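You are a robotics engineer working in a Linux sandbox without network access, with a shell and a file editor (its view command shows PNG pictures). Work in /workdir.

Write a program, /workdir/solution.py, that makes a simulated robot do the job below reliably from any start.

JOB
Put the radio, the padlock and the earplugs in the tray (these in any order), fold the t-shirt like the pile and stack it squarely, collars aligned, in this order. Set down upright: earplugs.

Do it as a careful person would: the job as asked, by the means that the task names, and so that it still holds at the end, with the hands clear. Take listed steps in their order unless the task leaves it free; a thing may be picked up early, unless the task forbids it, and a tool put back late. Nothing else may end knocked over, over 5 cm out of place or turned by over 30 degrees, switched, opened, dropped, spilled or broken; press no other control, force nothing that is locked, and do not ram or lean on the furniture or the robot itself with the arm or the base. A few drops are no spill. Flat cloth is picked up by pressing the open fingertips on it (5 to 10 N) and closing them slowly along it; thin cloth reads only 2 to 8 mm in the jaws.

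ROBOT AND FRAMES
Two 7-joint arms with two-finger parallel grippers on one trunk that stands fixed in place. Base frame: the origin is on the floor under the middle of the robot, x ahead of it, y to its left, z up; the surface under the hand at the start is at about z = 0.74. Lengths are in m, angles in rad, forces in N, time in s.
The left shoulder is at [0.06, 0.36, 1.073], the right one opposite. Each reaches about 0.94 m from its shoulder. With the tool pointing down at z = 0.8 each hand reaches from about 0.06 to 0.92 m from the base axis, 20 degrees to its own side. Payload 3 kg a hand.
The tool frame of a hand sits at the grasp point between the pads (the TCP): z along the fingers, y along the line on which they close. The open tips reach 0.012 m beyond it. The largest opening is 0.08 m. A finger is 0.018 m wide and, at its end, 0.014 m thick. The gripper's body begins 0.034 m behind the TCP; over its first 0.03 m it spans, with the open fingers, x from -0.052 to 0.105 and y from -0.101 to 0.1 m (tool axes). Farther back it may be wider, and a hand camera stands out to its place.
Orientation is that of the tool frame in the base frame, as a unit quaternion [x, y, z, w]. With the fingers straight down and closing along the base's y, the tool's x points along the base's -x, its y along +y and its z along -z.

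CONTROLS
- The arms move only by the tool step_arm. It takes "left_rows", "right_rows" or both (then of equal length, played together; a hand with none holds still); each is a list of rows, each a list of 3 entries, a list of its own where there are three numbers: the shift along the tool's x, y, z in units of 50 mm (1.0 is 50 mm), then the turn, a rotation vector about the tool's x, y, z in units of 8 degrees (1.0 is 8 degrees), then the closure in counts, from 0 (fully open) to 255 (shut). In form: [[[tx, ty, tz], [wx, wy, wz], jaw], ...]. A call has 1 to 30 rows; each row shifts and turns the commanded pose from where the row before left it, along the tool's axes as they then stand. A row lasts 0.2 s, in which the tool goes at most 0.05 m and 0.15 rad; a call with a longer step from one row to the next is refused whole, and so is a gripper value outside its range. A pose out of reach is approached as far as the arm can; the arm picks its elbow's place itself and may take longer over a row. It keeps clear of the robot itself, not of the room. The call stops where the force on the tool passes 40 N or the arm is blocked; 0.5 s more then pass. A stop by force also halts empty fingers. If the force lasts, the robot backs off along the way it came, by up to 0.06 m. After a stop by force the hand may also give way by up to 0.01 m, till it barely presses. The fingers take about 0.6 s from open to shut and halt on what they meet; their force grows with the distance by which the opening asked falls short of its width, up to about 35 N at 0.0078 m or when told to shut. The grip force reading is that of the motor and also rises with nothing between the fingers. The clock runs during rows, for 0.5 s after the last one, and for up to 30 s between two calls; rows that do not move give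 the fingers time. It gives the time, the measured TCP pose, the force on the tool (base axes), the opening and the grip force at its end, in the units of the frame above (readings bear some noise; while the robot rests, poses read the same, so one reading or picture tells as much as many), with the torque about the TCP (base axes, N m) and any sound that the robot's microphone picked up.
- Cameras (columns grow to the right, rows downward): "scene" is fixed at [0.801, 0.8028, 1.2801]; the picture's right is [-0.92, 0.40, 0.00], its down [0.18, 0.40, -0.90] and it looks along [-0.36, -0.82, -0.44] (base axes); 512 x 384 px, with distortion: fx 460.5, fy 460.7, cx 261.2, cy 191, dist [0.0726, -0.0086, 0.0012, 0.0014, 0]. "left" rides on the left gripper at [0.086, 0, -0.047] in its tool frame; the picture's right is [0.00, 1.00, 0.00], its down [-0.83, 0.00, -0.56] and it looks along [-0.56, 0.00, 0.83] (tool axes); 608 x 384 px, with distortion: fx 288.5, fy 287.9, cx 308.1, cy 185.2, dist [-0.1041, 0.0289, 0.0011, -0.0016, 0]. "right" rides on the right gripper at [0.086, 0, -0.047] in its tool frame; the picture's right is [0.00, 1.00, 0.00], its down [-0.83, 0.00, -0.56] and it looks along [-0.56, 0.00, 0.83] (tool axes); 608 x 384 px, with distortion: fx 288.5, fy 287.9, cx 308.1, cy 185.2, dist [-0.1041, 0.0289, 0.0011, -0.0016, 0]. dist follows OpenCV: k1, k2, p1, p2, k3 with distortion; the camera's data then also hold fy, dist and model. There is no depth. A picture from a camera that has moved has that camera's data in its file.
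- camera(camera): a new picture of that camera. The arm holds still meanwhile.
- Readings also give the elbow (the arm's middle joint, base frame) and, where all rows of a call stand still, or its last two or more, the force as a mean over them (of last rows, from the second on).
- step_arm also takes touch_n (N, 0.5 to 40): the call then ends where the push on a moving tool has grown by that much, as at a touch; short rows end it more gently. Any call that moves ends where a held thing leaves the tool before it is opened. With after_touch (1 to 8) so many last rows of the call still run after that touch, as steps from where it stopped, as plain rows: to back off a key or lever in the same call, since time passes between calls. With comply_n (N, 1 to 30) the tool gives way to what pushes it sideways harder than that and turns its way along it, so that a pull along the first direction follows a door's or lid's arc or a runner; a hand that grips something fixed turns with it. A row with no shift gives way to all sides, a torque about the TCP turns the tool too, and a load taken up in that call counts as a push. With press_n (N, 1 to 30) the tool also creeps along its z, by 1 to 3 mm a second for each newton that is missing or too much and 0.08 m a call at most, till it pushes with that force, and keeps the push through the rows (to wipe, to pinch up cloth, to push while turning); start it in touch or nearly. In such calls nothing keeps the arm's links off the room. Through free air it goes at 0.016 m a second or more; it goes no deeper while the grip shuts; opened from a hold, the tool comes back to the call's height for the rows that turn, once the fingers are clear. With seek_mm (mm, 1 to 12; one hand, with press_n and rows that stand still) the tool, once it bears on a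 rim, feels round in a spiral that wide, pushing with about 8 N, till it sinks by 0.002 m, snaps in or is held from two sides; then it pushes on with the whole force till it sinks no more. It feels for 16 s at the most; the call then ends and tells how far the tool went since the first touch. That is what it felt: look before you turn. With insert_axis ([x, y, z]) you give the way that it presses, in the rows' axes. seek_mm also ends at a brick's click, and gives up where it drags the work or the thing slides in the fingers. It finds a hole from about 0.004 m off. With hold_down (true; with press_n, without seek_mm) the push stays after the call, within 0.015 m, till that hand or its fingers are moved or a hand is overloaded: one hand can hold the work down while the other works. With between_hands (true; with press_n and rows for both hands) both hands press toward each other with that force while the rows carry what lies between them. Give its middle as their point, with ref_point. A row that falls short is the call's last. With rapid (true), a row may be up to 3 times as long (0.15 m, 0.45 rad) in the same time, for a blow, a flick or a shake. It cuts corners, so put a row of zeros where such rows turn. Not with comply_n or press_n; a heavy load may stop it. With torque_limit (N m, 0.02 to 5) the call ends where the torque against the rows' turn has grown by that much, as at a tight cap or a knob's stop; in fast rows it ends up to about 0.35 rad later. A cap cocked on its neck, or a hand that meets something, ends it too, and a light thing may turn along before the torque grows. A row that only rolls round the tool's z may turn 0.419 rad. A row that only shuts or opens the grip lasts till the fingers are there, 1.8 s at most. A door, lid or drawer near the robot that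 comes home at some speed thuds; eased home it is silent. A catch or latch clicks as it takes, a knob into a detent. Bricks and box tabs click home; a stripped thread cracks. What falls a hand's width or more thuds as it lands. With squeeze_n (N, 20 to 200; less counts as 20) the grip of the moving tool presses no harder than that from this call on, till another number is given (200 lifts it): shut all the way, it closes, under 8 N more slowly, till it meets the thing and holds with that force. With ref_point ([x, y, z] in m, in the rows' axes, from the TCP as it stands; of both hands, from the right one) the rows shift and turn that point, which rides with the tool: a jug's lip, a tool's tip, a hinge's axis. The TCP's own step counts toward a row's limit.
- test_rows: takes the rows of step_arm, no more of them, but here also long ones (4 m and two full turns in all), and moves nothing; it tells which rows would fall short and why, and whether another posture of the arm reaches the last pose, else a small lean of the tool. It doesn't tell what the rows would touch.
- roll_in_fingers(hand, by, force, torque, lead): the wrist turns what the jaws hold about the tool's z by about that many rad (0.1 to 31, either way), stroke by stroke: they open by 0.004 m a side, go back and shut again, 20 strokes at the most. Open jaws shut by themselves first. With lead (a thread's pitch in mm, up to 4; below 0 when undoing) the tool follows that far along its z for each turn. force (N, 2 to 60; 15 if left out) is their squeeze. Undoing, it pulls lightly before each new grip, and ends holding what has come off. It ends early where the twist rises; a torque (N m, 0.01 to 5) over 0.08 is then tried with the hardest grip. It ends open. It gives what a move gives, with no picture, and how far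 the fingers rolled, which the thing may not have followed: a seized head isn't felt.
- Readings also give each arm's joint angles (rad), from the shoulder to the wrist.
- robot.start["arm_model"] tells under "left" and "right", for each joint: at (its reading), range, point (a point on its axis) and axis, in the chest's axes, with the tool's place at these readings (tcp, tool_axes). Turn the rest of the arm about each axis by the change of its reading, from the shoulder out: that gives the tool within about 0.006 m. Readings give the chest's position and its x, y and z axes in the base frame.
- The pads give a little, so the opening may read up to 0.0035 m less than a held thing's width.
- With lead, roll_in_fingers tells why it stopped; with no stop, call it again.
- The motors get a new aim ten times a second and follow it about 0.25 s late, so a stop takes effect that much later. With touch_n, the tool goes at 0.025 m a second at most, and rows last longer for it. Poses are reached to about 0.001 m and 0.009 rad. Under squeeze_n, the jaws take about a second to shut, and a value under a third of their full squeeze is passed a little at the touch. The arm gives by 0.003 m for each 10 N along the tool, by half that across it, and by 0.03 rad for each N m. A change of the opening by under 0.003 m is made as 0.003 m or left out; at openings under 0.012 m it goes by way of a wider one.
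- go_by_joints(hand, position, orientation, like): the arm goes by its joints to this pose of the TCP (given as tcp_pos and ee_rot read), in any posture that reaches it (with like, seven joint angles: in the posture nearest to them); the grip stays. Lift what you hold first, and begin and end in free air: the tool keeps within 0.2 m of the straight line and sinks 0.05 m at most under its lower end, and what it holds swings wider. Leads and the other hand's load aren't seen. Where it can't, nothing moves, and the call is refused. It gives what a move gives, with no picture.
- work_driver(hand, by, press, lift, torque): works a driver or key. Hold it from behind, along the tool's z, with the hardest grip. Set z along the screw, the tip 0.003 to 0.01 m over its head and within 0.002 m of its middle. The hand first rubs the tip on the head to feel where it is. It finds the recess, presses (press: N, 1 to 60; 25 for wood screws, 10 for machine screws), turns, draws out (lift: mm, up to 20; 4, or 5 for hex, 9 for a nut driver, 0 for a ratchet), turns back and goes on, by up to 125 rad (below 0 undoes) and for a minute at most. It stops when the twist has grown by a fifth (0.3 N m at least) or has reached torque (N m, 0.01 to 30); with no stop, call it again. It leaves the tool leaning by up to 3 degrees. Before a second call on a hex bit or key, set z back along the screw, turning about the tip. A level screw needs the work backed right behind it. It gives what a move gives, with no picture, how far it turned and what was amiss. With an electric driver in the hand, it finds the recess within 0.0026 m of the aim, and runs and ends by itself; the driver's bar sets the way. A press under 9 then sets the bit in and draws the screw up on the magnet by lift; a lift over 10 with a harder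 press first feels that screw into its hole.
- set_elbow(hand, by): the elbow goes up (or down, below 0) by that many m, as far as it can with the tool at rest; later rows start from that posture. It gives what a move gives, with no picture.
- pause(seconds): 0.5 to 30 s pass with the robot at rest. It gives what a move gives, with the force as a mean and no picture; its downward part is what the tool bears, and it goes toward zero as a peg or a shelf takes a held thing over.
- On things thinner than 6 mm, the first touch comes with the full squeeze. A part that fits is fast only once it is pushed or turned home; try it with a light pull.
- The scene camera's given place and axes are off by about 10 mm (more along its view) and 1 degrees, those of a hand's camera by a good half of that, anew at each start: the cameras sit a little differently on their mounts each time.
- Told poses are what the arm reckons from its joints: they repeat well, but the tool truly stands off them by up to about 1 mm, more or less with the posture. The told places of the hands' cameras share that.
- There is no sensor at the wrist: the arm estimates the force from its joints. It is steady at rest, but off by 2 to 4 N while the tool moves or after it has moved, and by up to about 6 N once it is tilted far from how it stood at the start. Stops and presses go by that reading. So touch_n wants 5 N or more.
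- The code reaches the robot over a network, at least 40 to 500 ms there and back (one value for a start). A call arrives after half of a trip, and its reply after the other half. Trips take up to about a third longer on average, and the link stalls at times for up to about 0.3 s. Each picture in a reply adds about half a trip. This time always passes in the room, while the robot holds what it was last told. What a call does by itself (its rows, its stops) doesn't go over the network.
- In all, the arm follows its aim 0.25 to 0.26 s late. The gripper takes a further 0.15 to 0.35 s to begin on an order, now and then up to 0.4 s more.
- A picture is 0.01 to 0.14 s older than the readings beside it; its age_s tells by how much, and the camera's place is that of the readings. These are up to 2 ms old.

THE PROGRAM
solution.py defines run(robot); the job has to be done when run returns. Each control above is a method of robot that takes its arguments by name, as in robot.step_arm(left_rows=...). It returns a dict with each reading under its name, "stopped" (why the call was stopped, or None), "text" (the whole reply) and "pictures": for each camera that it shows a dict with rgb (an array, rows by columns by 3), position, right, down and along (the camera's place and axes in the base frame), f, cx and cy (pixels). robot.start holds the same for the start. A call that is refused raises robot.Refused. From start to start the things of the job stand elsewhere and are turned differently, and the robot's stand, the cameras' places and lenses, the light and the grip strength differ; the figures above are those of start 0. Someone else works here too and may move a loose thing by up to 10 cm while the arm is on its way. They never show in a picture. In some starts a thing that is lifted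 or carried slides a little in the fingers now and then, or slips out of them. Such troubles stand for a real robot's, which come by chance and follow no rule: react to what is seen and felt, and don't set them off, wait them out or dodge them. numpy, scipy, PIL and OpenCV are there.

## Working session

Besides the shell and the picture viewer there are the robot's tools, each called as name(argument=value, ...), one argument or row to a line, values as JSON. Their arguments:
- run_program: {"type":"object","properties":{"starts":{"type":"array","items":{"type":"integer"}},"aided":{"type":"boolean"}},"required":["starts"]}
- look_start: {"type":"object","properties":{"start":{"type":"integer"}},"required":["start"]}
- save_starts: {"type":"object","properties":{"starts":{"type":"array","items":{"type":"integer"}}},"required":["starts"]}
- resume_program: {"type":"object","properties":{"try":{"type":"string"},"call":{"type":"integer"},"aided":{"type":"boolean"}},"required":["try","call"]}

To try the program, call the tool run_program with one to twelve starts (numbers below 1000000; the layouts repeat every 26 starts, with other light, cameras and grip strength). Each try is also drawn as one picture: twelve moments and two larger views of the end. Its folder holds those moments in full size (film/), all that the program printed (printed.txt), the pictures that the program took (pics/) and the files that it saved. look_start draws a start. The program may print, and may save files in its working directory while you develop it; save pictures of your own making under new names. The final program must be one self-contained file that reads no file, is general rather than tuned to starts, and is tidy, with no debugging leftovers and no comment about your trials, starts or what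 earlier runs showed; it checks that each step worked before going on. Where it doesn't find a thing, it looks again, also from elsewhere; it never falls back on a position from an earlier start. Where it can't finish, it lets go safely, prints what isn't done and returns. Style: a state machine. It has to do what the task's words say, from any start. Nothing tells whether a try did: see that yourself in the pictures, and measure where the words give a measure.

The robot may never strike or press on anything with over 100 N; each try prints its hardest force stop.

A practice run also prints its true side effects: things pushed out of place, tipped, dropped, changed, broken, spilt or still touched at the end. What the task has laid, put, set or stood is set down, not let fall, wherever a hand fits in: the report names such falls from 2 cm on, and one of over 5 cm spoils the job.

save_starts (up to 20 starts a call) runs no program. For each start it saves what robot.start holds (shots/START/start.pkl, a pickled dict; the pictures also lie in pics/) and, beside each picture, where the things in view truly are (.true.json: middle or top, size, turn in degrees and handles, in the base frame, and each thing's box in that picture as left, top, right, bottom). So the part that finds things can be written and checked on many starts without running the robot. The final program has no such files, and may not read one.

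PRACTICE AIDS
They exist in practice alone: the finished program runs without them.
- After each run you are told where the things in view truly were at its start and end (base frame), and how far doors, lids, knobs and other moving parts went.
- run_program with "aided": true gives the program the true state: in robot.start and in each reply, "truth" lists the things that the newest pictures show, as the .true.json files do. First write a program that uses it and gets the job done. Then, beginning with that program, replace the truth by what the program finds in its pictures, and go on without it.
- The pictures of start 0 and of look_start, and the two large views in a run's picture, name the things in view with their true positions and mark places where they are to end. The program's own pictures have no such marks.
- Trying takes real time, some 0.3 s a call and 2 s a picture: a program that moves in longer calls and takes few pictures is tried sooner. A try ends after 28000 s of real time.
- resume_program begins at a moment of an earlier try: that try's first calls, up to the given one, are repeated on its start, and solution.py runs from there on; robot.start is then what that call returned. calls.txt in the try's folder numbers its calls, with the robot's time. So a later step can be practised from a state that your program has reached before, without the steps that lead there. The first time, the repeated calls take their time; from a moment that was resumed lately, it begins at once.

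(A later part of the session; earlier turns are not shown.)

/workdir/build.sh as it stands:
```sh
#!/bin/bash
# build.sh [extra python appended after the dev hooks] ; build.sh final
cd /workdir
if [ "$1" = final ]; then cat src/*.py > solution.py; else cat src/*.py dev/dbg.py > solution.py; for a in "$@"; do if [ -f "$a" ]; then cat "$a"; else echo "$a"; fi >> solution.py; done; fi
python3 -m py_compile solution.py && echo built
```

```bash
cd /workdir && cat src/j_job.py dev/dbg.py
```

```text
# ---------------------------------------------------------------- the state machine

class Job:
    """Each state does one step, checks it and returns the state that comes next."""

    LIMITS = {"survey": 3, "choose_item": 24, "pick_item": 20, "place_item": 12, "check_item": 12}

    def __init__(self, robot):
        self.body = Body(robot)
        self.shoulders = {h: arm.shoulder for h, arm in self.body.arms.items()}
        self.table = self.tray = self.pile = self.heap = self.way = None
        self.items, self.stowed, self.given_up = {}, set(), set()
        self.visits = {}
        self.stacked = False

    def run(self, state="survey"):
        while state != "finish":
            state = self.step(state)
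        self.finish()

    def step(self, state):
        self.visits[state] = self.visits.get(state, 0) + 1
        if self.visits[state] > self.LIMITS.get(state, 4):
            return "finish"
        try:
            return getattr(self, state)()
        except (Trouble, self.body.robot.Refused) as trouble:
            return self.recover(state, trouble)

    def recover(self, state, trouble):
        print(f"{state}: {trouble}")
        self.let_go()
        if state == "survey":
            return "survey"
        return "check_item" if state.endswith("_item") and self.way else "finish"

    def let_go(self):
        """Set down whatever the hands hold, open them and lift them clear."""
        for hand in HANDS:
            if self.body.jaws[hand] == 255 and self.body.gap(hand) > 0.001:
                self.body.move({hand: [raised(self.body.pose(hand), 0.013)]}, touch_n=6, lean=False)
                self.body.grip({hand: self.body.gap(hand) + 0.02}, rows=3)
        for hand in HANDS:
            here = self.body.pose(hand)
            if here[2] < TABLE_Z + 0.14:
                self.body.move({hand: [raised(here, 0.15)]}, speed=0.12)

    def finish(self):
        self.let_go()
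        missing = [f"the {kind.name} not in the tray" for kind in ITEMS if kind.name not in self.stowed]
        missing += [] if self.stacked else ["the t-shirt not folded and stacked"]
        print("Not done: " + ", ".join(missing) if missing else "Done.")

    # ------------------------------------------------------------ looking

    def go(self, hand, goals, twist=0.0):
        """Bring the empty hand through free air to the first of these poses it can get to; tell whether it did."""
        body, solids = self.body, [s for s in (self.tray, self.pile, self.heap) if s is not None]
        here = body.pose(hand)
        for goal in goals:
            joints = body.arms[hand].posture(goal, twist)
            if joints is None or body.room(body.arms[hand].balls(*body.arms[hand].forward(joints)), solids) < 0.01:
                continue
            if here[2] < TABLE_Z + 0.16:
                body.travel({hand: [raised(here, 0.17)]})
            if np.linalg.norm(goal - here) < 0.15 and np.abs(joints - body.joints(hand)).max() < 0.3:
                body.travel({hand: [goal]})
                return True
            for inward in (0.0, 0.1, 0.1):
                here = body.pose(hand)
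                if inward and body.walls:
                    normal = min(body.walls, key=lambda w: here[:2] @ w[0] - w[1])[0]
                    body.travel({hand: [here + np.r_[inward * normal, 0, 0, 0, 0]]})
                if body.swing_room(hand, joints, solids) > 0.008:
                    body.swing(hand, goal, joints)
                    return True
        return False

    def park(self, hand):
        here, home = self.body.pose(hand), self.shoulders[hand][:2]
        if np.linalg.norm(here[:2] - home - (0.36, 0)) > 0.1 or here[2] < TABLE_Z + 0.19:
            yaw = np.clip(here[3], -1.5, 1.5)
            self.go(hand, [pose(home + (ahead, SIDE[hand] * out), 0.34, yaw)
                           for ahead, out in ((0.36, 0.04), (0.36, -0.04), (0.3, -0.14))])

    def overlook(self, xy, height=0.3, hands=None):
        """A picture from above a place, by a hand that can get there; None if neither can."""
        for hand in hands or sorted(HANDS, key=lambda h: np.linalg.norm(self.shoulders[h][:2] - xy)):
            bearing = angle_of(xy - self.shoulders[hand][:2])
            yaws = [self.body.pose(hand)[3]] + [bearing - SIDE[hand] * k * 0.8 for k in range(4)]
            goals = [pose(xy + (0.06 - back * height) * heading(yaw), height, yaw, pitch)
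                     for back, pitch in ((0.15, -0.25), (0.5, 0.0)) for yaw in yaws]
            goals = [g for g in goals if self.body.arms[hand].fits(g[:3], g, self.body.walls)]
            if goals:
                self.make_way(hand, xy)
                if self.go(hand, goals):
                    return self.body.look(hand)
        return None

    def make_way(self, hand, *places):
        """Park the other hand if it is near where this one is going."""
        line = np.concatenate([np.linspace(self.body.pose(hand)[:2], xy, 10) for xy in places])
        if np.linalg.norm(line - self.body.pose(OTHER[hand])[:2], axis=1).min() < 0.4:
            self.park(OTHER[hand])

    def survey(self):
        """Find the table and its walls, calibrate the hand cameras, and find all things of the job."""
        body, start = self.body, self.body.robot.start
        first = self.visits["survey"] == 1
        views = [body.view(start["pictures"][h], h) for h in HANDS] if first else [body.look(h) for h in HANDS]
        ahead = 0.42 + 0.06 * (self.visits["survey"] - 1)
        vantages = (("left", (ahead, 0.16), 0.58, 0.0, -0.25), ("right", (ahead, -0.25), 0.58, 0.0, -0.25),
                    ("left", (ahead + 0.16, 0.25), 0.4, -1.3, -0.15), ("left", (ahead + 0.08, 0.3), 0.42, 1.2, -0.15),
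                    ("left", (ahead, 0.44), 0.42, 0.0, -0.1), ("right", (ahead + 0.12, -0.2), 0.4, 1.3, -0.15),
                    ("right", (ahead + 0.08, -0.2), 0.42, -0.7, -0.15))
        for number, (hand, xy, height, yaw, pitch) in enumerate(vantages):
            if self.go(hand, [pose(np.add(xy, shift), height, yaw, pitch) for shift in ((0, 0), (-0.06, 0.1))]):
                views.append(body.look(hand))
            if number < 2:
                body.walls = Table(views, self.shoulders.values()).walls
        for view in views:
            view.mount(np.zeros(6))
        body.mounts = calibrate(views, Grid((0.2, -0.8), (1.2, 0.9), 0.003))
        for view in views:
            view.mount(body.mounts[view.hand])
        self.table = Table(views, self.shoulders.values())
        body.walls = self.table.walls
        self.tray, self.pile = find_tray(views), find_pile(views)
        if self.tray is None or self.pile is None:
            raise Trouble("the tray or the pile is not in view")
        self.heap = find_heap(views, self.table, self.pile)
        self.items = {kind.name: kind.find(views, self.table) for kind in ITEMS}
        return "choose_item"

    # ------------------------------------------------------------ things into the tray

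    def solids(self, but=None):
        others = [k.whole(self.items[k.name]) for k in ITEMS if k is not but and self.items[k.name] is not None]
        return [s for s in (self.tray, self.pile, self.heap) if s is not None] + others

    def contents(self, but):
        return [k.whole(self.items[k.name]) for k in ITEMS if k is not but and k.name in self.stowed]

    def search(self, kind):
        """Look for a thing from above where it was last seen, then along the whole table."""
        last = self.items[kind.name]
        middle = self.table.across(self.tray.centre)
        places = [] if last is None else [last.centre]
        for xy in places + [self.table.place(0.22, middle + across) for across in (0.05, 0.35, 0.65)]:
            view = self.overlook(xy, 0.36)
            box = view and kind.find([view], self.table)
            if box is not None:
                return kind.find([view], self.table, box.centre) or box
        return None

    def aim(self, way, state):
        """Choose the transfer's place in the tray."""
        slots = tray_slots(self.body, way, self.tray, self.contents(way.kind), self.table)
        return workable(self.body, way, state, slots, TRAY_FLOOR, self.solids(way.kind))

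    def plan(self, kind):
        """A transfer into the tray, else one to a spot where the other hand can take over."""
        box, solids = self.items[kind.name], self.solids(kind)
        hands = sorted(HANDS, key=lambda h: np.linalg.norm(self.shoulders[h][:2] - self.tray.centre))
        for hand in hands:
            if np.linalg.norm(self.shoulders[hand][:2] - self.tray.centre) < 0.9:
                for way, state in grasps(self.body, hand, kind, box, solids):
                    if self.aim(way, state):
                        return way
        for way, state in grasps(self.body, hands[1], kind, box, solids):
            if workable(self.body, way, state, handover_spots(way, self.table, solids, self.shoulders), 0.0, solids):
                return way
        return None

    def choose_item(self):
        todo = [kind for kind in ITEMS if kind.name not in self.stowed | self.given_up]
        for kind in todo:
            if self.items[kind.name] is None:
                self.items[kind.name] = self.search(kind)
            self.way = self.items[kind.name] and self.plan(kind)
            if self.way:
                return "pick_item"
        self.given_up.update(kind.name for kind in todo)
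        return "read_shirt"

    def pick_item(self):
        body, way = self.body, self.way
        hand, kind = way.hand, way.kind
        self.make_way(hand, way.grasp[:2], way.goal.centre)
        if not self.go(hand, [way.above(way.ENTRY, body.walls)], way.twist):
            raise Trouble(f"no free way to the {kind.name}")
        body.travel({hand: [way.above(way.HOVER, body.walls)]}, opening=way.opening, lean=False)
        box = self.items[kind.name] = kind.find([body.look(hand)], self.table, way.box.centre)
        if box is None:
            self.items[kind.name] = way.box
            return "check_item"
        box.angle = way.box.angle + (wrap(box.angle - way.box.angle) if kind.tail else 0.0)
        if np.linalg.norm(box.centre - way.box.centre) > 0.012 or abs(box.angle - way.box.angle) > 0.15:
            return "choose_item"
        way.grasp[:4], way.box = way.holding(box)[:4], box
        body.travel({hand: way.descent()}, speed=0.15, lean=False)
        if not body.move({hand: [way.grasp]}, speed=0.05, touch_n=8, lean=False):
            raise Trouble(f"the fingers met something beside the {kind.name}")
        body.grip({hand: 0.0})
        if not self.holds(way):
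            raise Trouble(f"the {kind.name} is not in the grip")
        return "place_item"

    def holds(self, way):
        return abs(self.body.gap(way.hand) - 2 * way.kind.half[1]) < 0.008

    def place_item(self):
        body, way = self.body, self.way
        hand, kind = way.hand, way.kind
        for goal in way.carry(self.solids(kind)):
            if not (body.move({hand: [goal]}, speed=0.17, lean=False) and self.holds(way)):
                raise Trouble(f"the {kind.name} did not arrive")
        if way.floor and self.tray_moved(body.look(hand)):
            way.grasp, way.box = way.holding(way.goal), way.goal
            if not self.aim(way, (body.pose(hand), body.joints(hand))):
                raise Trouble("no place in the tray can be reached")
            return "place_item"
        landing = way.landing()
        body.move({hand: [landing - (0, 0, 0.006, 0, 0, 0)]}, speed=0.05, touch_n=6, lean=False)
        if body.pose(hand)[2] > landing[2] + 0.02:
            body.move({hand: [raised(landing, 0.09)]}, speed=0.1, lean=False)
            way.grasp, way.box = way.holding(way.goal), way.goal
            self.tray = find_tray([body.look(hand)], self.tray) or self.tray
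            if self.aim(way, (body.pose(hand), body.joints(hand))):
                return "place_item"
            raise Trouble(f"the {kind.name} met something on the way down")
        body.grip({hand: 2 * kind.half[1] + 0.012}, rows=3)
        self.items[kind.name] = way.goal
        body.travel({hand: [raised(landing, way.HOVER)]}, speed=0.15, lean=False)
        return "check_item"

    def tray_moved(self, view):
        tray = find_tray([view], self.tray)
        if tray is None or np.abs(tray.corners - self.tray.corners).max() < 0.012:
            return False
        self.tray = tray
        return True

    def check_item(self):
        """See where the thing last handled is now."""
        kind = self.way.kind
        view = self.body.look(self.way.hand)
        box = kind.find([view], self.table, self.body.pose(self.way.hand)[:2], floor=TRAY_FLOOR) or self.search(kind)
        self.items[kind.name] = box
        if box is None:
            self.given_up.add(kind.name)
        elif self.tray.distance(kind.whole(box).corners).max() < 0.002:
            self.stowed.add(kind.name)
        return "choose_item"

    def read_shirt(self):
        return "finish"


def run(robot):
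    Job(robot).run()


# ======================================================= development only
import pickle, os, traceback
LOG = open("log.txt", "w")
T0 = time.time()
SHOTS = []
np.set_printoptions(precision=3, suppress=True, linewidth=200)
def log(*a):
    print(*a, file=LOG, flush=True)
class Spy:
    def __init__(s, r, n=0):
        s.r = r; s.start = r.start; s.Refused = r.Refused; s.n = n; s.truth = {}; s.state = ""
    def __getattr__(s, name):
        f = getattr(s.r, name)
        def call(**k):
            s.n += 1
            res = f(**k)
            for t in res.get("truth") or []: s.truth[t["name"]] = t
            if name != "camera":
                rows = [v for kk, v in k.items() if kk.endswith("_rows")]
                opts = {kk: v for kk, v in k.items() if not kk.endswith("_rows")}
                log(f"  #{s.n} [{res['clock']:.1f}|{time.time()-T0:.0f}] {name[:4]} n={len(rows[0]) if rows else ''} {opts or ''}", *[
                    f"{h[0]}:{np.round(res[h+'_tcp_pos'],3)} g{res[h+'_finger_gap']*1000:.1f} F{np.round(res[h+'_contact_force'],0)}" for h in HANDS if h + "_rows" in k or not rows],
                    (res["stopped"] or "")[:70])
            return res
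        return call
_view = Body.view
def view_(s, picture, hand):
    v = _view(s, picture, hand)
    ok, png = cv2.imencode(".png", v.rgb)
    pic = {k: x for k, x in picture.items() if k != "rgb"}
    SHOTS.append(dict(state=s.robot.state, n=s.robot.n, hand=hand, pic=pic, png=png, gap=s.gap(hand), clear=np.packbits(v.clear), mount=s.mounts[hand], truth=dict(s.robot.truth)))
    with open("shots.pkl", "ab") as f: pickle.dump(SHOTS[-1], f)
    log(f"  #{s.robot.n} look {hand} shot {len(SHOTS)-1}")
    return v
Body.view = view_
def plain(o):
    if isinstance(o, dict): return {k: plain(v) for k, v in o.items() if k not in ("robot", "pictures")}
    if isinstance(o, (list, tuple)): return type(o)(plain(v) for v in o)
    if type(o).__name__ == "Kind": return {"__kind__": o.name}
    if type(o).__name__ == "View": return None
    if hasattr(o, "__dict__") and type(o).__name__ in globals(): return {"__class__": type(o).__name__, **plain(o.__dict__)}
    return o
def unplain(o):
    if isinstance(o, dict):
        if "__kind__" in o: return [k for k in ITEMS if k.name == o["__kind__"]][0]
        d = {k: unplain(v) for k, v in o.items() if k != "__class__"}
        if "__class__" in o:
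            x = object.__new__(globals()[o["__class__"]]); x.__dict__.update(d); return x
        return d
    if isinstance(o, (list, tuple)): return type(o)(unplain(v) for v in o)
    return o
_step = Job.step
def step_(s, state):
    spy = s.body.robot
    spy.state = state
    log(f"STATE {state} after #{spy.n} cpu {time.process_time():.1f}")
    import zlib
    with open(f"state_{spy.n}.pkl", "wb") as f: f.write(zlib.compress(pickle.dumps((state, plain(s))), 1))
    if state in STOP_AT: return "finish"
    return _step(s, state)
Job.step = step_
_rec = Job.recover
def rec_(s, state, trouble):
    log("TROUBLE", state, trouble, "line", traceback.extract_tb(trouble.__traceback__)[1].lineno)
    return _rec(s, state, trouble)
Job.recover = rec_
STOP_AT = ()
RESUME = None
def run(robot):
    if RESUME and "arm_model" not in robot.start or RESUME and robot.start["clock"] > 0:
        import zlib
        path, n, first = RESUME
        state, data = pickle.loads(zlib.decompress(open(f"/workdir/runs/{path}/state_{n}.pkl", "rb").read()))
        job = unplain(data); job.body.robot = Spy(robot, n)
        job.run(first or state)
    else:
        Job(Spy(robot)).run()
```

```bash
cd /workdir && ./build.sh && cat tmp/L.py tmp/mont.py && cat tmp/fake.py && cat dev/e3.py dev/aid.py
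```

```text
built
import glob,pickle,sys,os
sys.path.insert(0,'/workdir/tmp')
from mont import mont
exec(''.join(open(f).read() for f in sorted(glob.glob('/workdir/src/*.py'))))
np.set_printoptions(precision=3,suppress=True,linewidth=170)
TR=pickle.load(open('/workdir/tmp/truth.pkl','rb'))
def toprgb(v,g,h=0.0,gain=1.0):
    p=v.project(np.dstack([g.xy,np.full(g.shape,TABLE_Z+h)])).astype(np.float32)
    m=cv2.remap(v.rgb,p,None,cv2.INTER_LINEAR)[...,::-1]
    return cv2.convertScaleAbs(np.ascontiguousarray(m[::-1,::-1]),alpha=gain)
def px(g,xy):
    c=g.cell(np.asarray(xy)[...,:2]);return np.stack([g.shape[1]-1-c[...,1],g.shape[0]-1-c[...,0]],-1).round().astype(np.int32)
def dot(im,g,xy,col=(0,0,255),r=3):
    for p in px(g,xy).reshape(-1,2): cv2.circle(im,tuple(map(int,p)),r,col,-1)
def poly(im,g,xy,col=(0,255,255),closed_=True): cv2.polylines(im,[px(g,xy)],closed_,col,1)
import sys,cv2,numpy as np
def mont(files,out,cols=3,scale=1.0,labels=None):
    ims=[]
    for i,f in enumerate(files):
        im=cv2.imread(f) if isinstance(f,str) else f.copy()
        if scale!=1: im=cv2.resize(im,None,fx=scale,fy=scale,interpolation=cv2.INTER_AREA if scale<1 else cv2.INTER_CUBIC)
        lab=labels[i] if labels else (f[-34:] if isinstance(f,str) else str(i))
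        cv2.putText(im,str(lab),(3,14),cv2.FONT_HERSHEY_SIMPLEX,0.45,(0,0,0),3)
        cv2.putText(im,str(lab),(3,14),cv2.FONT_HERSHEY_SIMPLEX,0.45,(0,255,255),1)
        ims.append(im)
    h=max(i.shape[0] for i in ims);w=max(i.shape[1] for i in ims)
    rows=(len(ims)+cols-1)//cols
    M=np.zeros((rows*h,cols*w,3),np.uint8)
    for i,im in enumerate(ims):
        if im.ndim==2: im=cv2.cvtColor(im,cv2.COLOR_GRAY2BGR)
        M[(i//cols)*h:(i//cols)*h+im.shape[0],(i%cols)*w:(i%cols)*w+im.shape[1]]=im
    cv2.imwrite(out,M)
if __name__=='__main__':
    mont(sys.argv[4:],sys.argv[1],int(sys.argv[2]),float(sys.argv[3]))
# kinematic dry run of the item planner on true layouts
from L import *
import time
for n in range(26):
    st=pickle.load(open(f'shots/{n}/start.pkl','rb'));T=TR[n]
    class R: start=st;Refused=KeyError
    J=Job(R);b=J.body
    ty=math.radians(45 if n==21 else 0);u=heading(ty);l=left_of(u)
    tc=np.array(T['tray']['centre'][:2])
    tb=object.__new__(Table);tb.inward=u;tb.left=l;tb.edge=(tc@u-0.3) if n!=15 else 0.44;J.table=tb
    b.walls=[(l,tc@l-0.187),(-u,-tb.edge-0.8)]
    S=lambda t,h,off=0:Solid(np.array(t['centre'][:2])-off*heading(math.radians(t.get('yaw',-90)+90)),math.radians(t.get('yaw',-90)+90),h,t.get('size',[0,0,0.04])[2])
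    J.tray=S(T['tray'],(0.108,0.1));J.pile=S(T['pile_top'],(0.11,0.1)) if 'pile_top' in T else None
    if J.pile: J.pile.height=0.042
    J.heap=Solid(T['blue t-shirt']['centre'][:2],-1.0+ty,(0.118,0.083),0.09)
    J.items={k.name:S(T[k.name],k.half,k.tail/2) for k in ITEMS}
    s=str(n)
    def setp(h,p,q):
        b.reply=dict(b.reply);b.reply[h+'_tcp_pos']=p[:3];b.reply[h+'_ee_rot']=Rotation.from_matrix(tool_axes(p)).as_quat();b.reply[h+'_joint angles']=q
    for k in ITEMS:
        for rep in range(2):
            t0=time.time();w=J.plan(k)
            if w is None: s+=f' | {k.name} NONE';break
            s+=f' | {k.name[:3]} {w.hand[0]} y{w.grasp[3]:.1f} p{w.grasp[4]:.1f},{w.grasp[5]:.1f} t{w.twist} ->{np.round(J.tray.local(k.whole(w.goal).centre),3) if w.floor else np.round(w.goal.centre,2)} y{w.landing()[3]:.1f} {time.time()-t0:.1f}s'
            _,(p,q)=b.foresee(w.hand,[w.grasp]+w.carry(J.solids(k))+[w.landing(),raised(w.landing(),0.12)],(w.above(0.18,b.walls),b.arms[w.hand].posture(w.above(0.18,b.walls),w.twist)),lean=False)
            b.reply=dict(b.reply);b.reply[w.hand+'_tcp_pos']=p[:3];b.reply[w.hand+'_ee_rot']=Rotation.from_matrix(tool_axes(p)).as_quat();b.reply[w.hand+'_joint angles']=q
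            s+=' e%.2f'%(b.arms[w.hand].forward(q)[2][3][1]);J.items[k.name]=w.goal
            if w.floor: J.stowed.add(k.name);break
    print(s)
def inward(p, c, d):
    p = np.array(p)[:2]; v = np.array(c)[:2] - p
    return p + v/np.linalg.norm(v)*d, math.atan2(v[1], v[0])
def views(b, tag):
    for c in ("scene", "left", "right"): b.look(c, tag)
    return b.sh(tag)
def top(b, y0, tag):
    b.move({"left": ([b.edge+0.22, y0+0.2, 1.25], tool(0, -0.3)), "right": ([b.edge+0.22, y0-0.2, 1.25], tool(0, -0.3))}, jaw={"left": 0, "right": 0})
    return views(b, tag)
def run(robot):
    b = Aid(robot)
    c = np.array(b.T["blue t-shirt"]["centre"])
    V = int(np.argmin([np.linalg.norm(c[:2]-k) for k in ([.484,.048],[.528,.002],[.569,-.146],[.594,.023],[.658,.071],[.688,.041])]))
    print("variant", V)
    b.clear()
    y0 = b.tray[1] + 0.41
    if V == 0:
        for yaw in (0, -1.5, 1.5):
            b.move({"left": ([c[0]-0.03*math.cos(yaw), c[1]-0.03*math.sin(yaw), 0.93], tool(yaw))}); b.look("left", "heap")
    t = b.T["blue t-shirt"]; K = b.sh("heap"); c = np.array(t["centre"])
    tip, yaw = inward(t["corners"][0], c, 0.012)
    b.pinch({"left": (tip, tool(yaw))})
    YL, YR = -math.pi/2, math.pi/2
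    if V in (0, 1, 2):
        # other sleeve straight from the heap
        b.move({"left": ([tip[0]-0.03, tip[1]+0.14, 0.84], tool(YL))})
        K = b.sh("pulled")
        q, yaw = inward(K[2], c, -0.004)
        b.move({"right": ([q[0], q[1], 0.92], tool(yaw))}); b.look("right", "sleeve2")
        b.pinch({"right": (q, tool(yaw))}, opening=0.03)
        x = b.edge + 0.25
        b.move({"left": ([x, y0+0.2, 1.38], tool(YL)), "right": ([x, y0-0.2, 1.38], tool(YR))})
        views(b, "up")
        b.move({"left": ([x, y0+0.36, 1.38], None), "right": ([x, y0-0.36, 1.38], None)}, touch_n=5, step=0.02)
        w = (b.pos("left")[1]-b.pos("right")[1])/2 - 0.008
        b.move({"left": ([x, y0+w, 1.38], None), "right": ([x, y0-w, 1.38], None)})
        views(b, "taut")
        b.shake(HANDS, [0.14, 0, 0] if V != 1 else [0, 0, -0.14], n=3)
        views(b, "shaken")
        def both(x, z): return {"left": ([x, y0+w, z], None), "right": ([x, y0-w, z], None)}
        def way(pts): return {h: [both(*p)[h] for p in pts] for h in HANDS}
        if V == 0:
            b.move(way([(0.78, 1.33), (0.76, 1.15), (0.45, 0.86), (b.edge+0.03, 0.775)]))
        elif V == 1:
            b.move(way([(0.30, 1.33), (0.30, 1.15), (0.6, 0.86), (0.76, 0.775)]))
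        else:
            b.move(way([(0.45, 1.30)]))
            b.move(way([(0.80, 1.25), (0.72, 1.0), (0.5, 0.85)]), rapid=True, step=0.145)
            b.move(way([(b.edge+0.04, 0.775)]))
        b.grip({"left": 100, "right": 100}, rows=3)
        b.move({h: (b.pos(h)+[0, 0, 0.1], None) for h in HANDS})
        top(b, y0, "flat")
    else:
        x = b.edge + 0.25
        b.move({"left": ([x, y0+0.1, 1.55], tool(YL, 0)), "right": ([0.4, y0-0.3, 1.1], tool(0.8, 0.5))})
        views(b, "hang")
        b.shake(["left"], [0, 0, -0.14] if V != 4 else [0.14, 0, 0], n=3)
        b.grip({"left": 255}, rows=3)
        K = views(b, "shaken")
        low = int(np.argmin(K[:4, 2])); L = 1.55 - K[low, 2]
        print("low", low, L)
        b.move({"left": [([x, y0-0.1, Z0+L+0.02], None), ([x, y0-0.06, Z0+L-0.06], None), ([x, y0+0.25, Z0+L-0.2], None)], "right": [([x-0.1, y0-0.38, 1.05], tool(0.8, 0))]*3})
        K = views(b, "trail")
        q = K[low][:2] + [0, 0.012]
        b.pinch({"right": (q, tool(YR))}, opening=0.04)
        b.move({"left": ([x, y0+0.27, 1.25], tool(YL)), "right": ([x, y0-0.27, 1.25], tool(YR))})
        b.move({"left": ([x, y0+0.42, 1.25], None), "right": ([x, y0-0.36, 1.25], None)}, touch_n=5, step=0.02)
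        pl, pr = b.pos("left")[1]-0.008, b.pos("right")[1]+0.008
        def both(x, z): return {"left": ([x, pl, z], None), "right": ([x, pr, z], None)}
        def way(pts): return {h: [both(*p)[h] for p in pts] for h in HANDS}
        views(b, "taut")
        b.shake(HANDS, [0.14, 0, 0], n=2)
        views(b, "shaken2")
        b.move(way([(0.78, 1.2), (0.76, 1.0), (0.55, 0.84), (b.edge+0.06, 0.82)]))
        b.grip({"left": 100, "right": 100}, rows=3)
        b.move({h: (b.pos(h)+[0, 0, 0.1], None) for h in HANDS})
        top(b, y0, "diag")
import pickle, sys, io
LOG = open("log.txt", "w")
_print = print
def print(*a, **k):
    k.pop("flush", None); _print(*a, file=LOG, flush=True)
Z0 = 0.74
SHOTS = []
def wrap(a, period=2*math.pi):
    return (a + period/2) % period - period/2
class Aid(Bot):
    def __init__(self, robot):
        super().__init__(robot)
        self.T = {}
        self.upd(robot.start)
    def upd(self, res):
        for t in res.get("truth") or []:
            if t["name"] == "folded blue t-shirt" and t["centre"][2] < 0.76 and t["name"] in self.T: continue
            self.T[t["name"]] = t
    def log(self, tag):
        self.upd(self.last)
        s = self.last
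        print(f"[{s['clock']:.1f}|{time.time()-self.t0:.0f}s] {tag} {(s['stopped'] or '')[:90]}", *[
            f"{h[0]}:{np.round(self.pos(h),3)} g{self.gap(h)*1000:.1f} F{np.round(self.force(h),0)}" for h in HANDS])
    def look(self, cam, tag=""):
        res = self.r.camera(camera=cam); self.upd(res)
        SHOTS.append((tag, cam, res["pictures"][cam], res.get("truth")))
        pickle.dump(SHOTS, open("shots.pkl", "wb"))
        return res["pictures"][cam]
    def sh(self, tag=""):
        t = self.T["blue t-shirt"]
        print("   SHIRT", tag, t["own_corners"], "neck", t["neck"], "open", t["lies_open"], "top", t["top_z"], "corners", t["corners"])
        return np.array(t["own_corners"] + [t["neck"]])
    def carry(self, h, name, to, yaw_to=None):
        t = self.T[name]; c = np.array(t["centre"]); yaw = math.radians(t["yaw"])
        ax = np.array([-math.sin(yaw), math.cos(yaw), 0])
        if name != "earplugs":
            c = c - ax * (0.02 if name == "radio" else 0.018)
            ya = wrap(yaw - math.pi/2, math.pi)
        else:
            ya = math.pi/2 if h == "right" else -math.pi/2
        z = Z0 + (0.03 if name == "earplugs" else 0.016)
        self.move({h: ([c[0], c[1], 0.93], tool(ya))}, jaw={h: 0})
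        self.look(h, name)
        self.move({h: ([c[0], c[1], z], None)}, step=0.03)
        self.grip({h: 255})
        yt = ya if yaw_to is None else yaw_to
        self.move({h: [([c[0], c[1], 0.87], None), ([to[0], to[1], 0.87], tool(yt)), ([to[0], to[1], z + to[2] + 0.001], None)]}, step=0.04)
        self.grip({h: int(255*(1 - (self.gap(h)+0.015)/0.08))}, rows=3)
        self.move({h: ([to[0], to[1], 0.93], None)})
    def clear(self):
        self.move({"left": ([0.45, 0.30, 1.3], tool(0, -0.15)), "right": ([0.45, -0.22, 1.3], tool(0, -0.15))})
        self.look("left", "survey"); self.look("right", "survey")
        tr = np.array(self.T["tray"]["centre"])
        self.tray = tr; self.edge = tr[0] - 0.3
        self.carry("right", "radio", [tr[0]-0.02, tr[1]-0.02, 0.004], 0)
        self.carry("right", "padlock", [tr[0]-0.03, tr[1]+0.06, 0.004], 0)
        e = self.T["earplugs"]["centre"]
        if math.hypot(e[0]-0.06, e[1]+0.36) > 0.78:
            self.move({"right": ([0.45, -0.3, 1.1], tool(0))})
            self.carry("left", "earplugs", [self.edge+0.05, 0.0, 0])
            self.move({"left": ([0.45, 0.35, 1.1], tool(0))})
            self.look("right")
        self.carry("right", "earplugs", [tr[0]+0.06, tr[1]+0.05, 0.004], 0)
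        self.move({"right": ([0.45, -0.28, 1.1], tool(0)), "left": ([0.45, 0.3, 1.1], tool(0))})
    def pinch(self, pts, opening=0.04, press=6):
        """pts: hand -> (xy, rotation)"""
        j = int(255*(1-opening/0.08))
        self.move({h: [([p[0], p[1], max(0.86, min(self.pos(h)[2], 0.9))], R), ([p[0], p[1], 0.78], R), ([p[0], p[1], 0.757], R)] for h, (p, R) in pts.items()}, jaw={h: j for h in pts})
        self.grip({h: j for h in pts}, rows=3, press_n=press)
        self.grip({h: 255 for h in pts}, rows=5, press_n=press)
    def shake(self, hands, vec, n=3, k=1):
        vec = np.array(vec, float)
        paths = {}
        for h in hands:
            p, R = self.pos(h), self.rot(h)
            seq = []
            for i in range(n):
                seq += [(p + vec*(a+1)/k, R) for a in range(k)] + [(p + vec*(k-1-a)/k, R) for a in range(k)]
            paths[h] = seq
        self.play(paths, rapid=True); self.log("shake")
```

run_program(
  starts=[0,1,2,3,4,5,6,7,8,9,10,11],
  aided=true,
)

```text
start 0: the program ran to its end; ended at 102 s after 56 calls; force stops 0; side effects: none; picture: runs/007_start0/film.png
truly, at the start (base frame, m): radio middle [0.536, -0.379, 0.755], turned -14.0 degrees; shirt tray top [0.74, -0.4, 0.744], turned -90.0 degrees; padlock middle [0.516, -0.151, 0.75], turned 160.0 degrees; earplugs middle [0.525, 0.301, 0.762], turned 152.0 degrees; blue t-shirt middle [0.75, 0.031, 0.77], its own corners (two of the hem, then the upper outer ends) [[0.67, 0.021, 0.742], [0.75, 0.001, 0.744], [0.771, -0.053, 0.741], [0.665, 0.093, 0.741]], the middle of its top edge [0.851, 0.046, 0.749], 18% lying open; tray middle [0.74, -0.4, 0.76], turned -90.0 degrees
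truly, at the end (base frame, m): radio middle [0.779, -0.41, 0.759], turned -1.0 degrees; shirt tray top [0.74, -0.4, 0.744], turned -90.0 degrees; padlock middle [0.693, -0.44, 0.754], turned 179.0 degrees; earplugs middle [0.699, -0.343, 0.766], turned 16.0 degrees; blue t-shirt middle [0.75, 0.031, 0.77], its own corners (two of the hem, then the upper outer ends) [[0.67, 0.021, 0.742], [0.75, 0.001, 0.744], [0.771, -0.053, 0.741], [0.665, 0.093, 0.741]], the middle of its top edge [0.851, 0.046, 0.749], 18% lying open; tray middle [0.74, -0.4, 0.76], turned -90.0 degrees
Not done: the t-shirt not folded and stacked

start 1: the program ran to its end; ended at 68 s after 59 calls; force stops 0; side effects: none; picture: runs/007_start1/film.png
truly, at the start (base frame, m): radio middle [0.486, -0.376, 0.755], turned -168.0 degrees; shirt tray top [0.69, -0.45, 0.744], turned -90.0 degrees; padlock middle [0.588, -0.174, 0.75], turned -59.0 degrees; earplugs middle [0.466, 0.152, 0.762], turned -84.0 degrees; blue t-shirt middle [0.709, -0.026, 0.77], its own corners (two of the hem, then the upper outer ends) [[0.642, 0.02, 0.742], [0.688, -0.049, 0.744], [0.668, -0.102, 0.741], [0.687, 0.077, 0.741]], the middle of its top edge [0.793, -0.083, 0.749], 17% lying open; tray middle [0.69, -0.45, 0.76], turned -90.0 degrees; folded blue t-shirt middle [0.652, 0.3, 0.771], turned -98.0 degrees; folded blue t-shirt middle [0.661, 0.295, 0.75], turned -101.0 degrees
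truly, at the end (base frame, m): radio middle [0.723, -0.433, 0.759], turned -180.0 degrees; shirt tray top [0.69, -0.45, 0.744], turned -90.0 degrees; padlock middle [0.588, -0.174, 0.75], turned -59.0 degrees; earplugs middle [0.466, 0.152, 0.762], turned -84.0 degrees; blue t-shirt middle [0.709, -0.026, 0.77], its own corners (two of the hem, then the upper outer ends) [[0.642, 0.02, 0.742], [0.688, -0.049, 0.744], [0.668, -0.102, 0.741], [0.687, 0.077, 0.741]], the middle of its top edge [0.793, -0.083, 0.749], 17% lying open; tray middle [0.69, -0.45, 0.76], turned -90.0 degrees
Not done: the radio not in the tray, the padlock not in the tray, the earplugs not in the tray, the t-shirt not folded and stacked

start 2: the program ran to its end; ended at 117 s after 72 calls; force stops 0; side effects: none; picture: runs/007_start2/film.png
truly, at the start (base frame, m): radio middle [0.503, -0.216, 0.755], turned -70.0 degrees; shirt tray top [0.69, -0.4, 0.744], turned -90.0 degrees; padlock middle [0.439, -0.355, 0.75], turned -92.0 degrees; earplugs middle [0.474, 0.27, 0.762], turned -19.0 degrees; blue t-shirt middle [0.631, 0.039, 0.77], its own corners (two of the hem, then the upper outer ends) [[0.553, 0.058, 0.742], [0.62, 0.01, 0.744], [0.62, -0.047, 0.741], [0.575, 0.127, 0.741]], the middle of its top edge [0.731, 0.015, 0.749], 18% lying open; tray middle [0.69, -0.4, 0.76], turned -90.0 degrees; folded blue t-shirt middle [0.688, 0.446, 0.771], turned -106.0 degrees; folded blue t-shirt middle [0.697, 0.445, 0.75], turned -108.0 degrees
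truly, at the end (base frame, m): radio middle [0.662, -0.428, 0.759], turned -93.0 degrees; shirt tray top [0.69, -0.4, 0.744], turned -90.0 degrees; padlock middle [0.737, -0.374, 0.754], turned 91.0 degrees; earplugs middle [0.66, -0.338, 0.766], turned -154.0 degrees; blue t-shirt middle [0.631, 0.039, 0.77], its own corners (two of the hem, then the upper outer ends) [[0.553, 0.058, 0.742], [0.62, 0.01, 0.744], [0.62, -0.047, 0.741], [0.575, 0.127, 0.741]], the middle of its top edge [0.731, 0.015, 0.749], 18% lying open; tray middle [0.69, -0.4, 0.76], turned -90.0 degrees
Not done: the t-shirt not folded and stacked

start 3: the program ran to its end; ended at 123 s after 70 calls; force stops 0; side effects: none; picture: runs/007_start3/film.png
truly, at the start (base frame, m): radio middle [0.468, -0.342, 0.755], turned 10.0 degrees; shirt tray top [0.64, -0.4, 0.744], turned -90.0 degrees; padlock middle [0.548, -0.109, 0.75], turned 139.0 degrees; earplugs middle [0.391, 0.427, 0.762], turned 59.0 degrees; blue t-shirt middle [0.594, 0.023, 0.77], its own corners (two of the hem, then the upper outer ends) [[0.515, 0.009, 0.742], [0.596, -0.008, 0.744], [0.62, -0.06, 0.741], [0.506, 0.08, 0.741]], the middle of its top edge [0.694, 0.043, 0.749], 17% lying open; folded blue t-shirt middle [0.623, 0.425, 0.771], turned -78.0 degrees; folded blue t-shirt middle [0.633, 0.437, 0.75], turned -80.0 degrees; tray middle [0.64, -0.4, 0.76], turned -90.0 degrees
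truly, at the end (base frame, m): radio middle [0.675, -0.406, 0.759], turned 0.0 degrees; shirt tray top [0.645, -0.4, 0.744], turned -90.0 degrees; padlock middle [0.596, -0.441, 0.754], turned -179.0 degrees; earplugs middle [0.597, -0.368, 0.766], turned 104.0 degrees; blue t-shirt middle [0.594, 0.023, 0.77], its own corners (two of the hem, then the upper outer ends) [[0.515, 0.009, 0.742], [0.596, -0.008, 0.744], [0.62, -0.06, 0.741], [0.506, 0.08, 0.741]], the middle of its top edge [0.694, 0.043, 0.749], 17% lying open; tray middle [0.645, -0.4, 0.76], turned -90.0 degrees; folded blue t-shirt middle [0.623, 0.425, 0.771], turned -78.0 degrees; folded blue t-shirt middle [0.633, 0.437, 0.75], turned -80.0 degrees
truly, parts that move: brown mailer right inner wall turns from 90 (shut) to 0 (open) degrees: -0 at the start, -0 to -0 on the way, -0 at the end; brown mailer right wall top turns from 90 (shut) to 0 (open) degrees: -0 at the start, -0 to -0 on the way, -0 at the end; brown mailer right outer wall turns from 90 (shut) to 0 (open) degrees: -0 at the start, -0 to -0 on the way, -0 at the end; brown mailer right front ear turns from 90 (shut) to 0 (open) degrees: -0 at the start, -0 to -0 on the way, -0 at the end
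Not done: the t-shirt not folded and stacked

start 4: the program ran to its end; ended at 168 s after 123 calls; force stops 0; side effects: none; picture: runs/007_start4/film.png
truly, at the start (base frame, m): radio middle [0.594, -0.074, 0.755], turned -19.0 degrees; shirt tray top [0.74, -0.4, 0.744], turned -90.0 degrees; padlock middle [0.661, -0.209, 0.75], turned -31.0 degrees; earplugs middle [0.738, 0.217, 0.762], turned -121.0 degrees; blue t-shirt middle [0.722, 0.061, 0.77], its own corners (two of the hem, then the upper outer ends) [[0.647, 0.09, 0.742], [0.708, 0.033, 0.744], [0.701, -0.023, 0.741], [0.677, 0.155, 0.741]], the middle of its top edge [0.818, 0.025, 0.749], 18% lying open; folded blue t-shirt middle [0.753, 0.442, 0.771], turned -64.0 degrees; folded blue t-shirt middle [0.76, 0.45, 0.75], turned -67.0 degrees; tray middle [0.74, -0.4, 0.76], turned -90.0 degrees
truly, at the end (base frame, m): radio middle [0.779, -0.411, 0.759], turned 0.0 degrees; shirt tray top [0.74, -0.4, 0.744], turned -90.0 degrees; padlock middle [0.695, -0.409, 0.754], turned -9.0 degrees; earplugs middle [0.535, -0.414, 0.762], turned -4.0 degrees; blue t-shirt middle [0.722, 0.061, 0.77], its own corners (two of the hem, then the upper outer ends) [[0.647, 0.09, 0.742], [0.708, 0.033, 0.744], [0.701, -0.023, 0.741], [0.677, 0.155, 0.741]], the middle of its top edge [0.818, 0.025, 0.749], 18% lying open; tray middle [0.74, -0.4, 0.76], turned -90.0 degrees
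Not done: the earplugs not in the tray, the t-shirt not folded and stacked

start 5: the program ran to its end; ended at 101 s after 64 calls; force stops 0; side effects: none; picture: runs/007_start5/film.png
truly, at the start (base frame, m): radio middle [0.604, -0.161, 0.755], turned -174.0 degrees; shirt tray top [0.69, -0.35, 0.744], turned -90.0 degrees; padlock middle [0.498, -0.034, 0.75], turned 49.0 degrees; earplugs middle [0.555, 0.22, 0.762], turned 3.0 degrees; blue t-shirt middle [0.723, 0.127, 0.77], its own corners (two of the hem, then the upper outer ends) [[0.648, 0.155, 0.742], [0.71, 0.1, 0.744], [0.704, 0.043, 0.741], [0.676, 0.221, 0.741]], the middle of its top edge [0.82, 0.094, 0.749], 18% lying open; folded blue t-shirt middle [0.686, 0.529, 0.771], turned -74.0 degrees; tray middle [0.69, -0.35, 0.76], turned -90.0 degrees
truly, at the end (base frame, m): radio middle [0.723, -0.353, 0.759], turned 177.0 degrees; shirt tray top [0.69, -0.35, 0.744], turned -90.0 degrees; padlock middle [0.64, -0.372, 0.754], turned 87.0 degrees; earplugs middle [0.647, -0.283, 0.766], turned -87.0 degrees; blue t-shirt middle [0.723, 0.127, 0.77], its own corners (two of the hem, then the upper outer ends) [[0.648, 0.155, 0.742], [0.71, 0.1, 0.744], [0.704, 0.043, 0.741], [0.676, 0.221, 0.741]], the middle of its top edge [0.82, 0.094, 0.749], 18% lying open; tray middle [0.69, -0.35, 0.76], turned -90.0 degrees
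Not done: the t-shirt not folded and stacked

start 6: the program ran to its end; ended at 94 s after 92 calls; force stops 0; side effects: none; picture: runs/007_start6/film.png
truly, at the start (base frame, m): radio middle [0.5, -0.138, 0.755], turned -142.0 degrees; shirt tray top [0.69, -0.35, 0.744], turned -90.0 degrees; padlock middle [0.534, 0.016, 0.75], turned -123.0 degrees; earplugs middle [0.525, 0.23, 0.762], turned -81.0 degrees; blue t-shirt middle [0.649, 0.078, 0.77], its own corners (two of the hem, then the upper outer ends) [[0.57, 0.091, 0.742], [0.641, 0.049, 0.744], [0.646, -0.008, 0.741], [0.585, 0.161, 0.741]], the middle of its top edge [0.75, 0.063, 0.749], 18% lying open; tray middle [0.69, -0.35, 0.76], turned -90.0 degrees; folded blue t-shirt middle [0.78, 0.406, 0.771], turned -65.0 degrees; folded blue t-shirt middle [0.788, 0.414, 0.75], turned -67.0 degrees
truly, at the end (base frame, m): radio middle [0.722, -0.33, 0.769], turned -173.0 degrees; shirt tray top [0.69, -0.35, 0.744], turned -90.0 degrees; padlock middle [0.534, 0.016, 0.75], turned -123.0 degrees; earplugs middle [0.525, 0.23, 0.762], turned -81.0 degrees; blue t-shirt middle [0.649, 0.078, 0.77], its own corners (two of the hem, then the upper outer ends) [[0.57, 0.091, 0.742], [0.641, 0.049, 0.744], [0.646, -0.008, 0.741], [0.585, 0.161, 0.741]], the middle of its top edge [0.75, 0.063, 0.749], 18% lying open; tray middle [0.69, -0.35, 0.76], turned -90.0 degrees
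Not done: the radio not in the tray, the padlock not in the tray, the earplugs not in the tray, the t-shirt not folded and stacked

start 7: the program ran to its end; ended at 100 s after 58 calls; force stops 0; side effects: none; picture: runs/007_start7/film.png
truly, at the start (base frame, m): radio middle [0.529, 0.037, 0.755], turned 14.0 degrees; shirt tray top [0.69, -0.35, 0.744], turned -90.0 degrees; padlock middle [0.51, -0.205, 0.75], turned -68.0 degrees; earplugs middle [0.557, 0.245, 0.762], turned 102.0 degrees; blue t-shirt middle [0.701, 0.034, 0.77], its own corners (two of the hem, then the upper outer ends) [[0.62, 0.041, 0.742], [0.694, 0.004, 0.744], [0.703, -0.053, 0.741], [0.631, 0.112, 0.741]], the middle of its top edge [0.802, 0.026, 0.749], 18% lying open; tray middle [0.69, -0.35, 0.76], turned -90.0 degrees; folded blue t-shirt middle [0.656, 0.435, 0.771], turned -75.0 degrees; folded blue t-shirt middle [0.666, 0.448, 0.75], turned -78.0 degrees
truly, at the end (base frame, m): radio middle [0.726, -0.364, 0.759], turned -1.0 degrees; shirt tray top [0.69, -0.35, 0.744], turned -90.0 degrees; padlock middle [0.645, -0.385, 0.754], turned -90.0 degrees; earplugs middle [0.666, -0.299, 0.766], turned -33.0 degrees; blue t-shirt middle [0.701, 0.034, 0.77], its own corners (two of the hem, then the upper outer ends) [[0.62, 0.041, 0.742], [0.694, 0.004, 0.744], [0.703, -0.053, 0.741], [0.631, 0.112, 0.741]], the middle of its top edge [0.802, 0.026, 0.749], 18% lying open; tray middle [0.69, -0.35, 0.76], turned -90.0 degrees
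Not done: the t-shirt not folded and stacked

start 8: the program ran to its end; ended at 100 s after 60 calls; force stops 0; side effects: none; picture: runs/007_start8/film.png
truly, at the start (base frame, m): radio middle [0.657, -0.236, 0.755], turned -119.0 degrees; shirt tray top [0.74, -0.45, 0.744], turned -90.0 degrees; padlock middle [0.571, -0.345, 0.75], turned 58.0 degrees; earplugs middle [0.588, 0.127, 0.762], turned 14.0 degrees; blue t-shirt middle [0.723, -0.021, 0.77], its own corners (two of the hem, then the upper outer ends) [[0.645, -0.004, 0.742], [0.714, -0.049, 0.744], [0.716, -0.107, 0.741], [0.664, 0.066, 0.741]], the middle of its top edge [0.823, -0.04, 0.749], 18% lying open; folded blue t-shirt middle [0.752, 0.402, 0.771], turned -90.0 degrees; folded blue t-shirt middle [0.76, 0.405, 0.75], turned -92.0 degrees; tray middle [0.74, -0.45, 0.76], turned -90.0 degrees
truly, at the end (base frame, m): radio middle [0.781, -0.462, 0.759], turned 0.0 degrees; shirt tray top [0.74, -0.45, 0.744], turned -90.0 degrees; padlock middle [0.693, -0.486, 0.754], turned 90.0 degrees; earplugs middle [0.695, -0.436, 0.766], turned 14.0 degrees; blue t-shirt middle [0.723, -0.021, 0.77], its own corners (two of the hem, then the upper outer ends) [[0.645, -0.004, 0.742], [0.714, -0.049, 0.744], [0.716, -0.107, 0.741], [0.664, 0.066, 0.741]], the middle of its top edge [0.823, -0.04, 0.749], 18% lying open; tray middle [0.74, -0.45, 0.76], turned -90.0 degrees
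Not done: the t-shirt not folded and stacked

start 9: the program ran to its end; ended at 99 s after 92 calls; force stops 0; side effects: none; picture: runs/007_start9/film.png
truly, at the start (base frame, m): radio middle [0.457, -0.486, 0.755], turned -180.0 degrees; shirt tray top [0.69, -0.65, 0.744], turned -90.0 degrees; padlock middle [0.575, -0.361, 0.75], turned 135.0 degrees; earplugs middle [0.562, -0.021, 0.762], turned 49.0 degrees; blue t-shirt middle [0.667, -0.166, 0.77], its own corners (two of the hem, then the upper outer ends) [[0.601, -0.119, 0.742], [0.646, -0.188, 0.744], [0.625, -0.241, 0.741], [0.647, -0.063, 0.741]], the middle of its top edge [0.75, -0.224, 0.749], 18% lying open; folded blue t-shirt middle [0.685, 0.224, 0.771], turned -92.0 degrees; folded blue t-shirt middle [0.694, 0.225, 0.75], turned -95.0 degrees
truly, at the end (base frame, m): radio middle [0.728, -0.63, 0.769], turned -170.0 degrees; shirt tray top [0.69, -0.65, 0.744], turned -90.0 degrees; padlock middle [0.575, -0.361, 0.75], turned 135.0 degrees; earplugs middle [0.562, -0.021, 0.762], turned 49.0 degrees; blue t-shirt middle [0.667, -0.166, 0.77], its own corners (two of the hem, then the upper outer ends) [[0.601, -0.119, 0.742], [0.646, -0.188, 0.744], [0.625, -0.241, 0.741], [0.647, -0.063, 0.741]], the middle of its top edge [0.75, -0.224, 0.749], 18% lying open; tray middle [0.69, -0.65, 0.76], turned -90.0 degrees; bus coupler middle [0.505, 0.407, 0.748], turned -2.0 degrees; brown mailer right inner wall middle [0.553, 0.499, 0.741], turned to -0.0 degrees (shut 90.0, open 0.0); brown mailer right front ear middle [0.467, 0.592, 0.741], turned to -0.0 degrees (shut 90.0, open 0.0); brown mailer right wall top middle [0.553, 0.537, 0.741], turned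 to -0.0 degrees (shut 90.0, open 0.0)
truly, parts that move: brown mailer right inner wall turns from 90 (shut) to 0 (open) degrees: -0 at the start, -0 to -0 on the way, -0 at the end; brown mailer right front ear turns from 90 (shut) to 0 (open) degrees: -0 at the start, -0 to -0 on the way, -0 at the end; brown mailer right wall top turns from 90 (shut) to 0 (open) degrees: -0 at the start, -0 to -0 on the way, -0 at the end
Not done: the radio not in the tray, the padlock not in the tray, the earplugs not in the tray, the t-shirt not folded and stacked

start 10: the program ran to its end; ended at 92 s after 86 calls; force stops 0; side effects: none; picture: runs/007_start10/film.png
truly, at the start (base frame, m): radio middle [0.607, -0.102, 0.755], turned -107.0 degrees; shirt tray top [0.69, -0.35, 0.744], turned -90.0 degrees; padlock middle [0.467, -0.02, 0.75], turned 37.0 degrees; earplugs middle [0.511, 0.24, 0.762], turned 106.0 degrees; blue t-shirt middle [0.609, 0.081, 0.77], its own corners (two of the hem, then the upper outer ends) [[0.534, 0.109, 0.742], [0.596, 0.054, 0.744], [0.59, -0.003, 0.741], [0.562, 0.175, 0.741]], the middle of its top edge [0.706, 0.048, 0.749], 18% lying open; tray middle [0.69, -0.35, 0.76], turned -90.0 degrees; folded blue t-shirt middle [0.618, 0.471, 0.771], turned -103.0 degrees; folded blue t-shirt middle [0.627, 0.469, 0.75], turned -105.0 degrees
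truly, at the end (base frame, m): radio middle [0.664, -0.377, 0.759], turned -90.0 degrees; shirt tray top [0.69, -0.35, 0.744], turned -90.0 degrees; padlock middle [0.467, -0.02, 0.75], turned 37.0 degrees; earplugs middle [0.511, 0.24, 0.762], turned 106.0 degrees; blue t-shirt middle [0.609, 0.081, 0.77], its own corners (two of the hem, then the upper outer ends) [[0.534, 0.109, 0.742], [0.596, 0.054, 0.744], [0.59, -0.003, 0.741], [0.562, 0.175, 0.741]], the middle of its top edge [0.706, 0.048, 0.749], 18% lying open; tray middle [0.69, -0.35, 0.76], turned -90.0 degrees; folded blue t-shirt middle [0.618, 0.471, 0.771], turned -103.0 degrees
Not done: the radio not in the tray, the padlock not in the tray, the earplugs not in the tray, the t-shirt not folded and stacked

start 11: the program ran to its end; ended at 121 s after 81 calls; force stops 0; side effects: none; picture: runs/007_start11/film.png
truly, at the start (base frame, m): radio middle [0.449, -0.315, 0.755], turned 145.0 degrees; shirt tray top [0.69, -0.35, 0.744], turned -90.0 degrees; padlock middle [0.592, -0.073, 0.75], turned 120.0 degrees; earplugs middle [0.505, 0.356, 0.762], turned 114.0 degrees; blue t-shirt middle [0.714, 0.084, 0.77], its own corners (two of the hem, then the upper outer ends) [[0.633, 0.084, 0.742], [0.71, 0.053, 0.744], [0.724, -0.002, 0.741], [0.637, 0.156, 0.741]], the middle of its top edge [0.816, 0.086, 0.749], 18% lying open; folded blue t-shirt middle [0.756, 0.391, 0.771], turned -83.0 degrees; tray middle [0.69, -0.35, 0.76], turned -90.0 degrees; folded blue t-shirt middle [0.768, 0.4, 0.75], turned -86.0 degrees
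truly, at the end (base frame, m): radio middle [0.723, -0.396, 0.774], turned 177.0 degrees; shirt tray top [0.69, -0.35, 0.744], turned -90.0 degrees; padlock middle [0.646, -0.381, 0.754], turned 89.0 degrees; earplugs middle [0.667, -0.298, 0.766], turned 161.0 degrees; blue t-shirt middle [0.714, 0.084, 0.77], its own corners (two of the hem, then the upper outer ends) [[0.633, 0.084, 0.742], [0.71, 0.053, 0.744], [0.724, -0.002, 0.741], [0.637, 0.156, 0.741]], the middle of its top edge [0.816, 0.086, 0.749], 18% lying open; tray middle [0.69, -0.35, 0.76], turned -90.0 degrees
Not done: the t-shirt not folded and stacked
```

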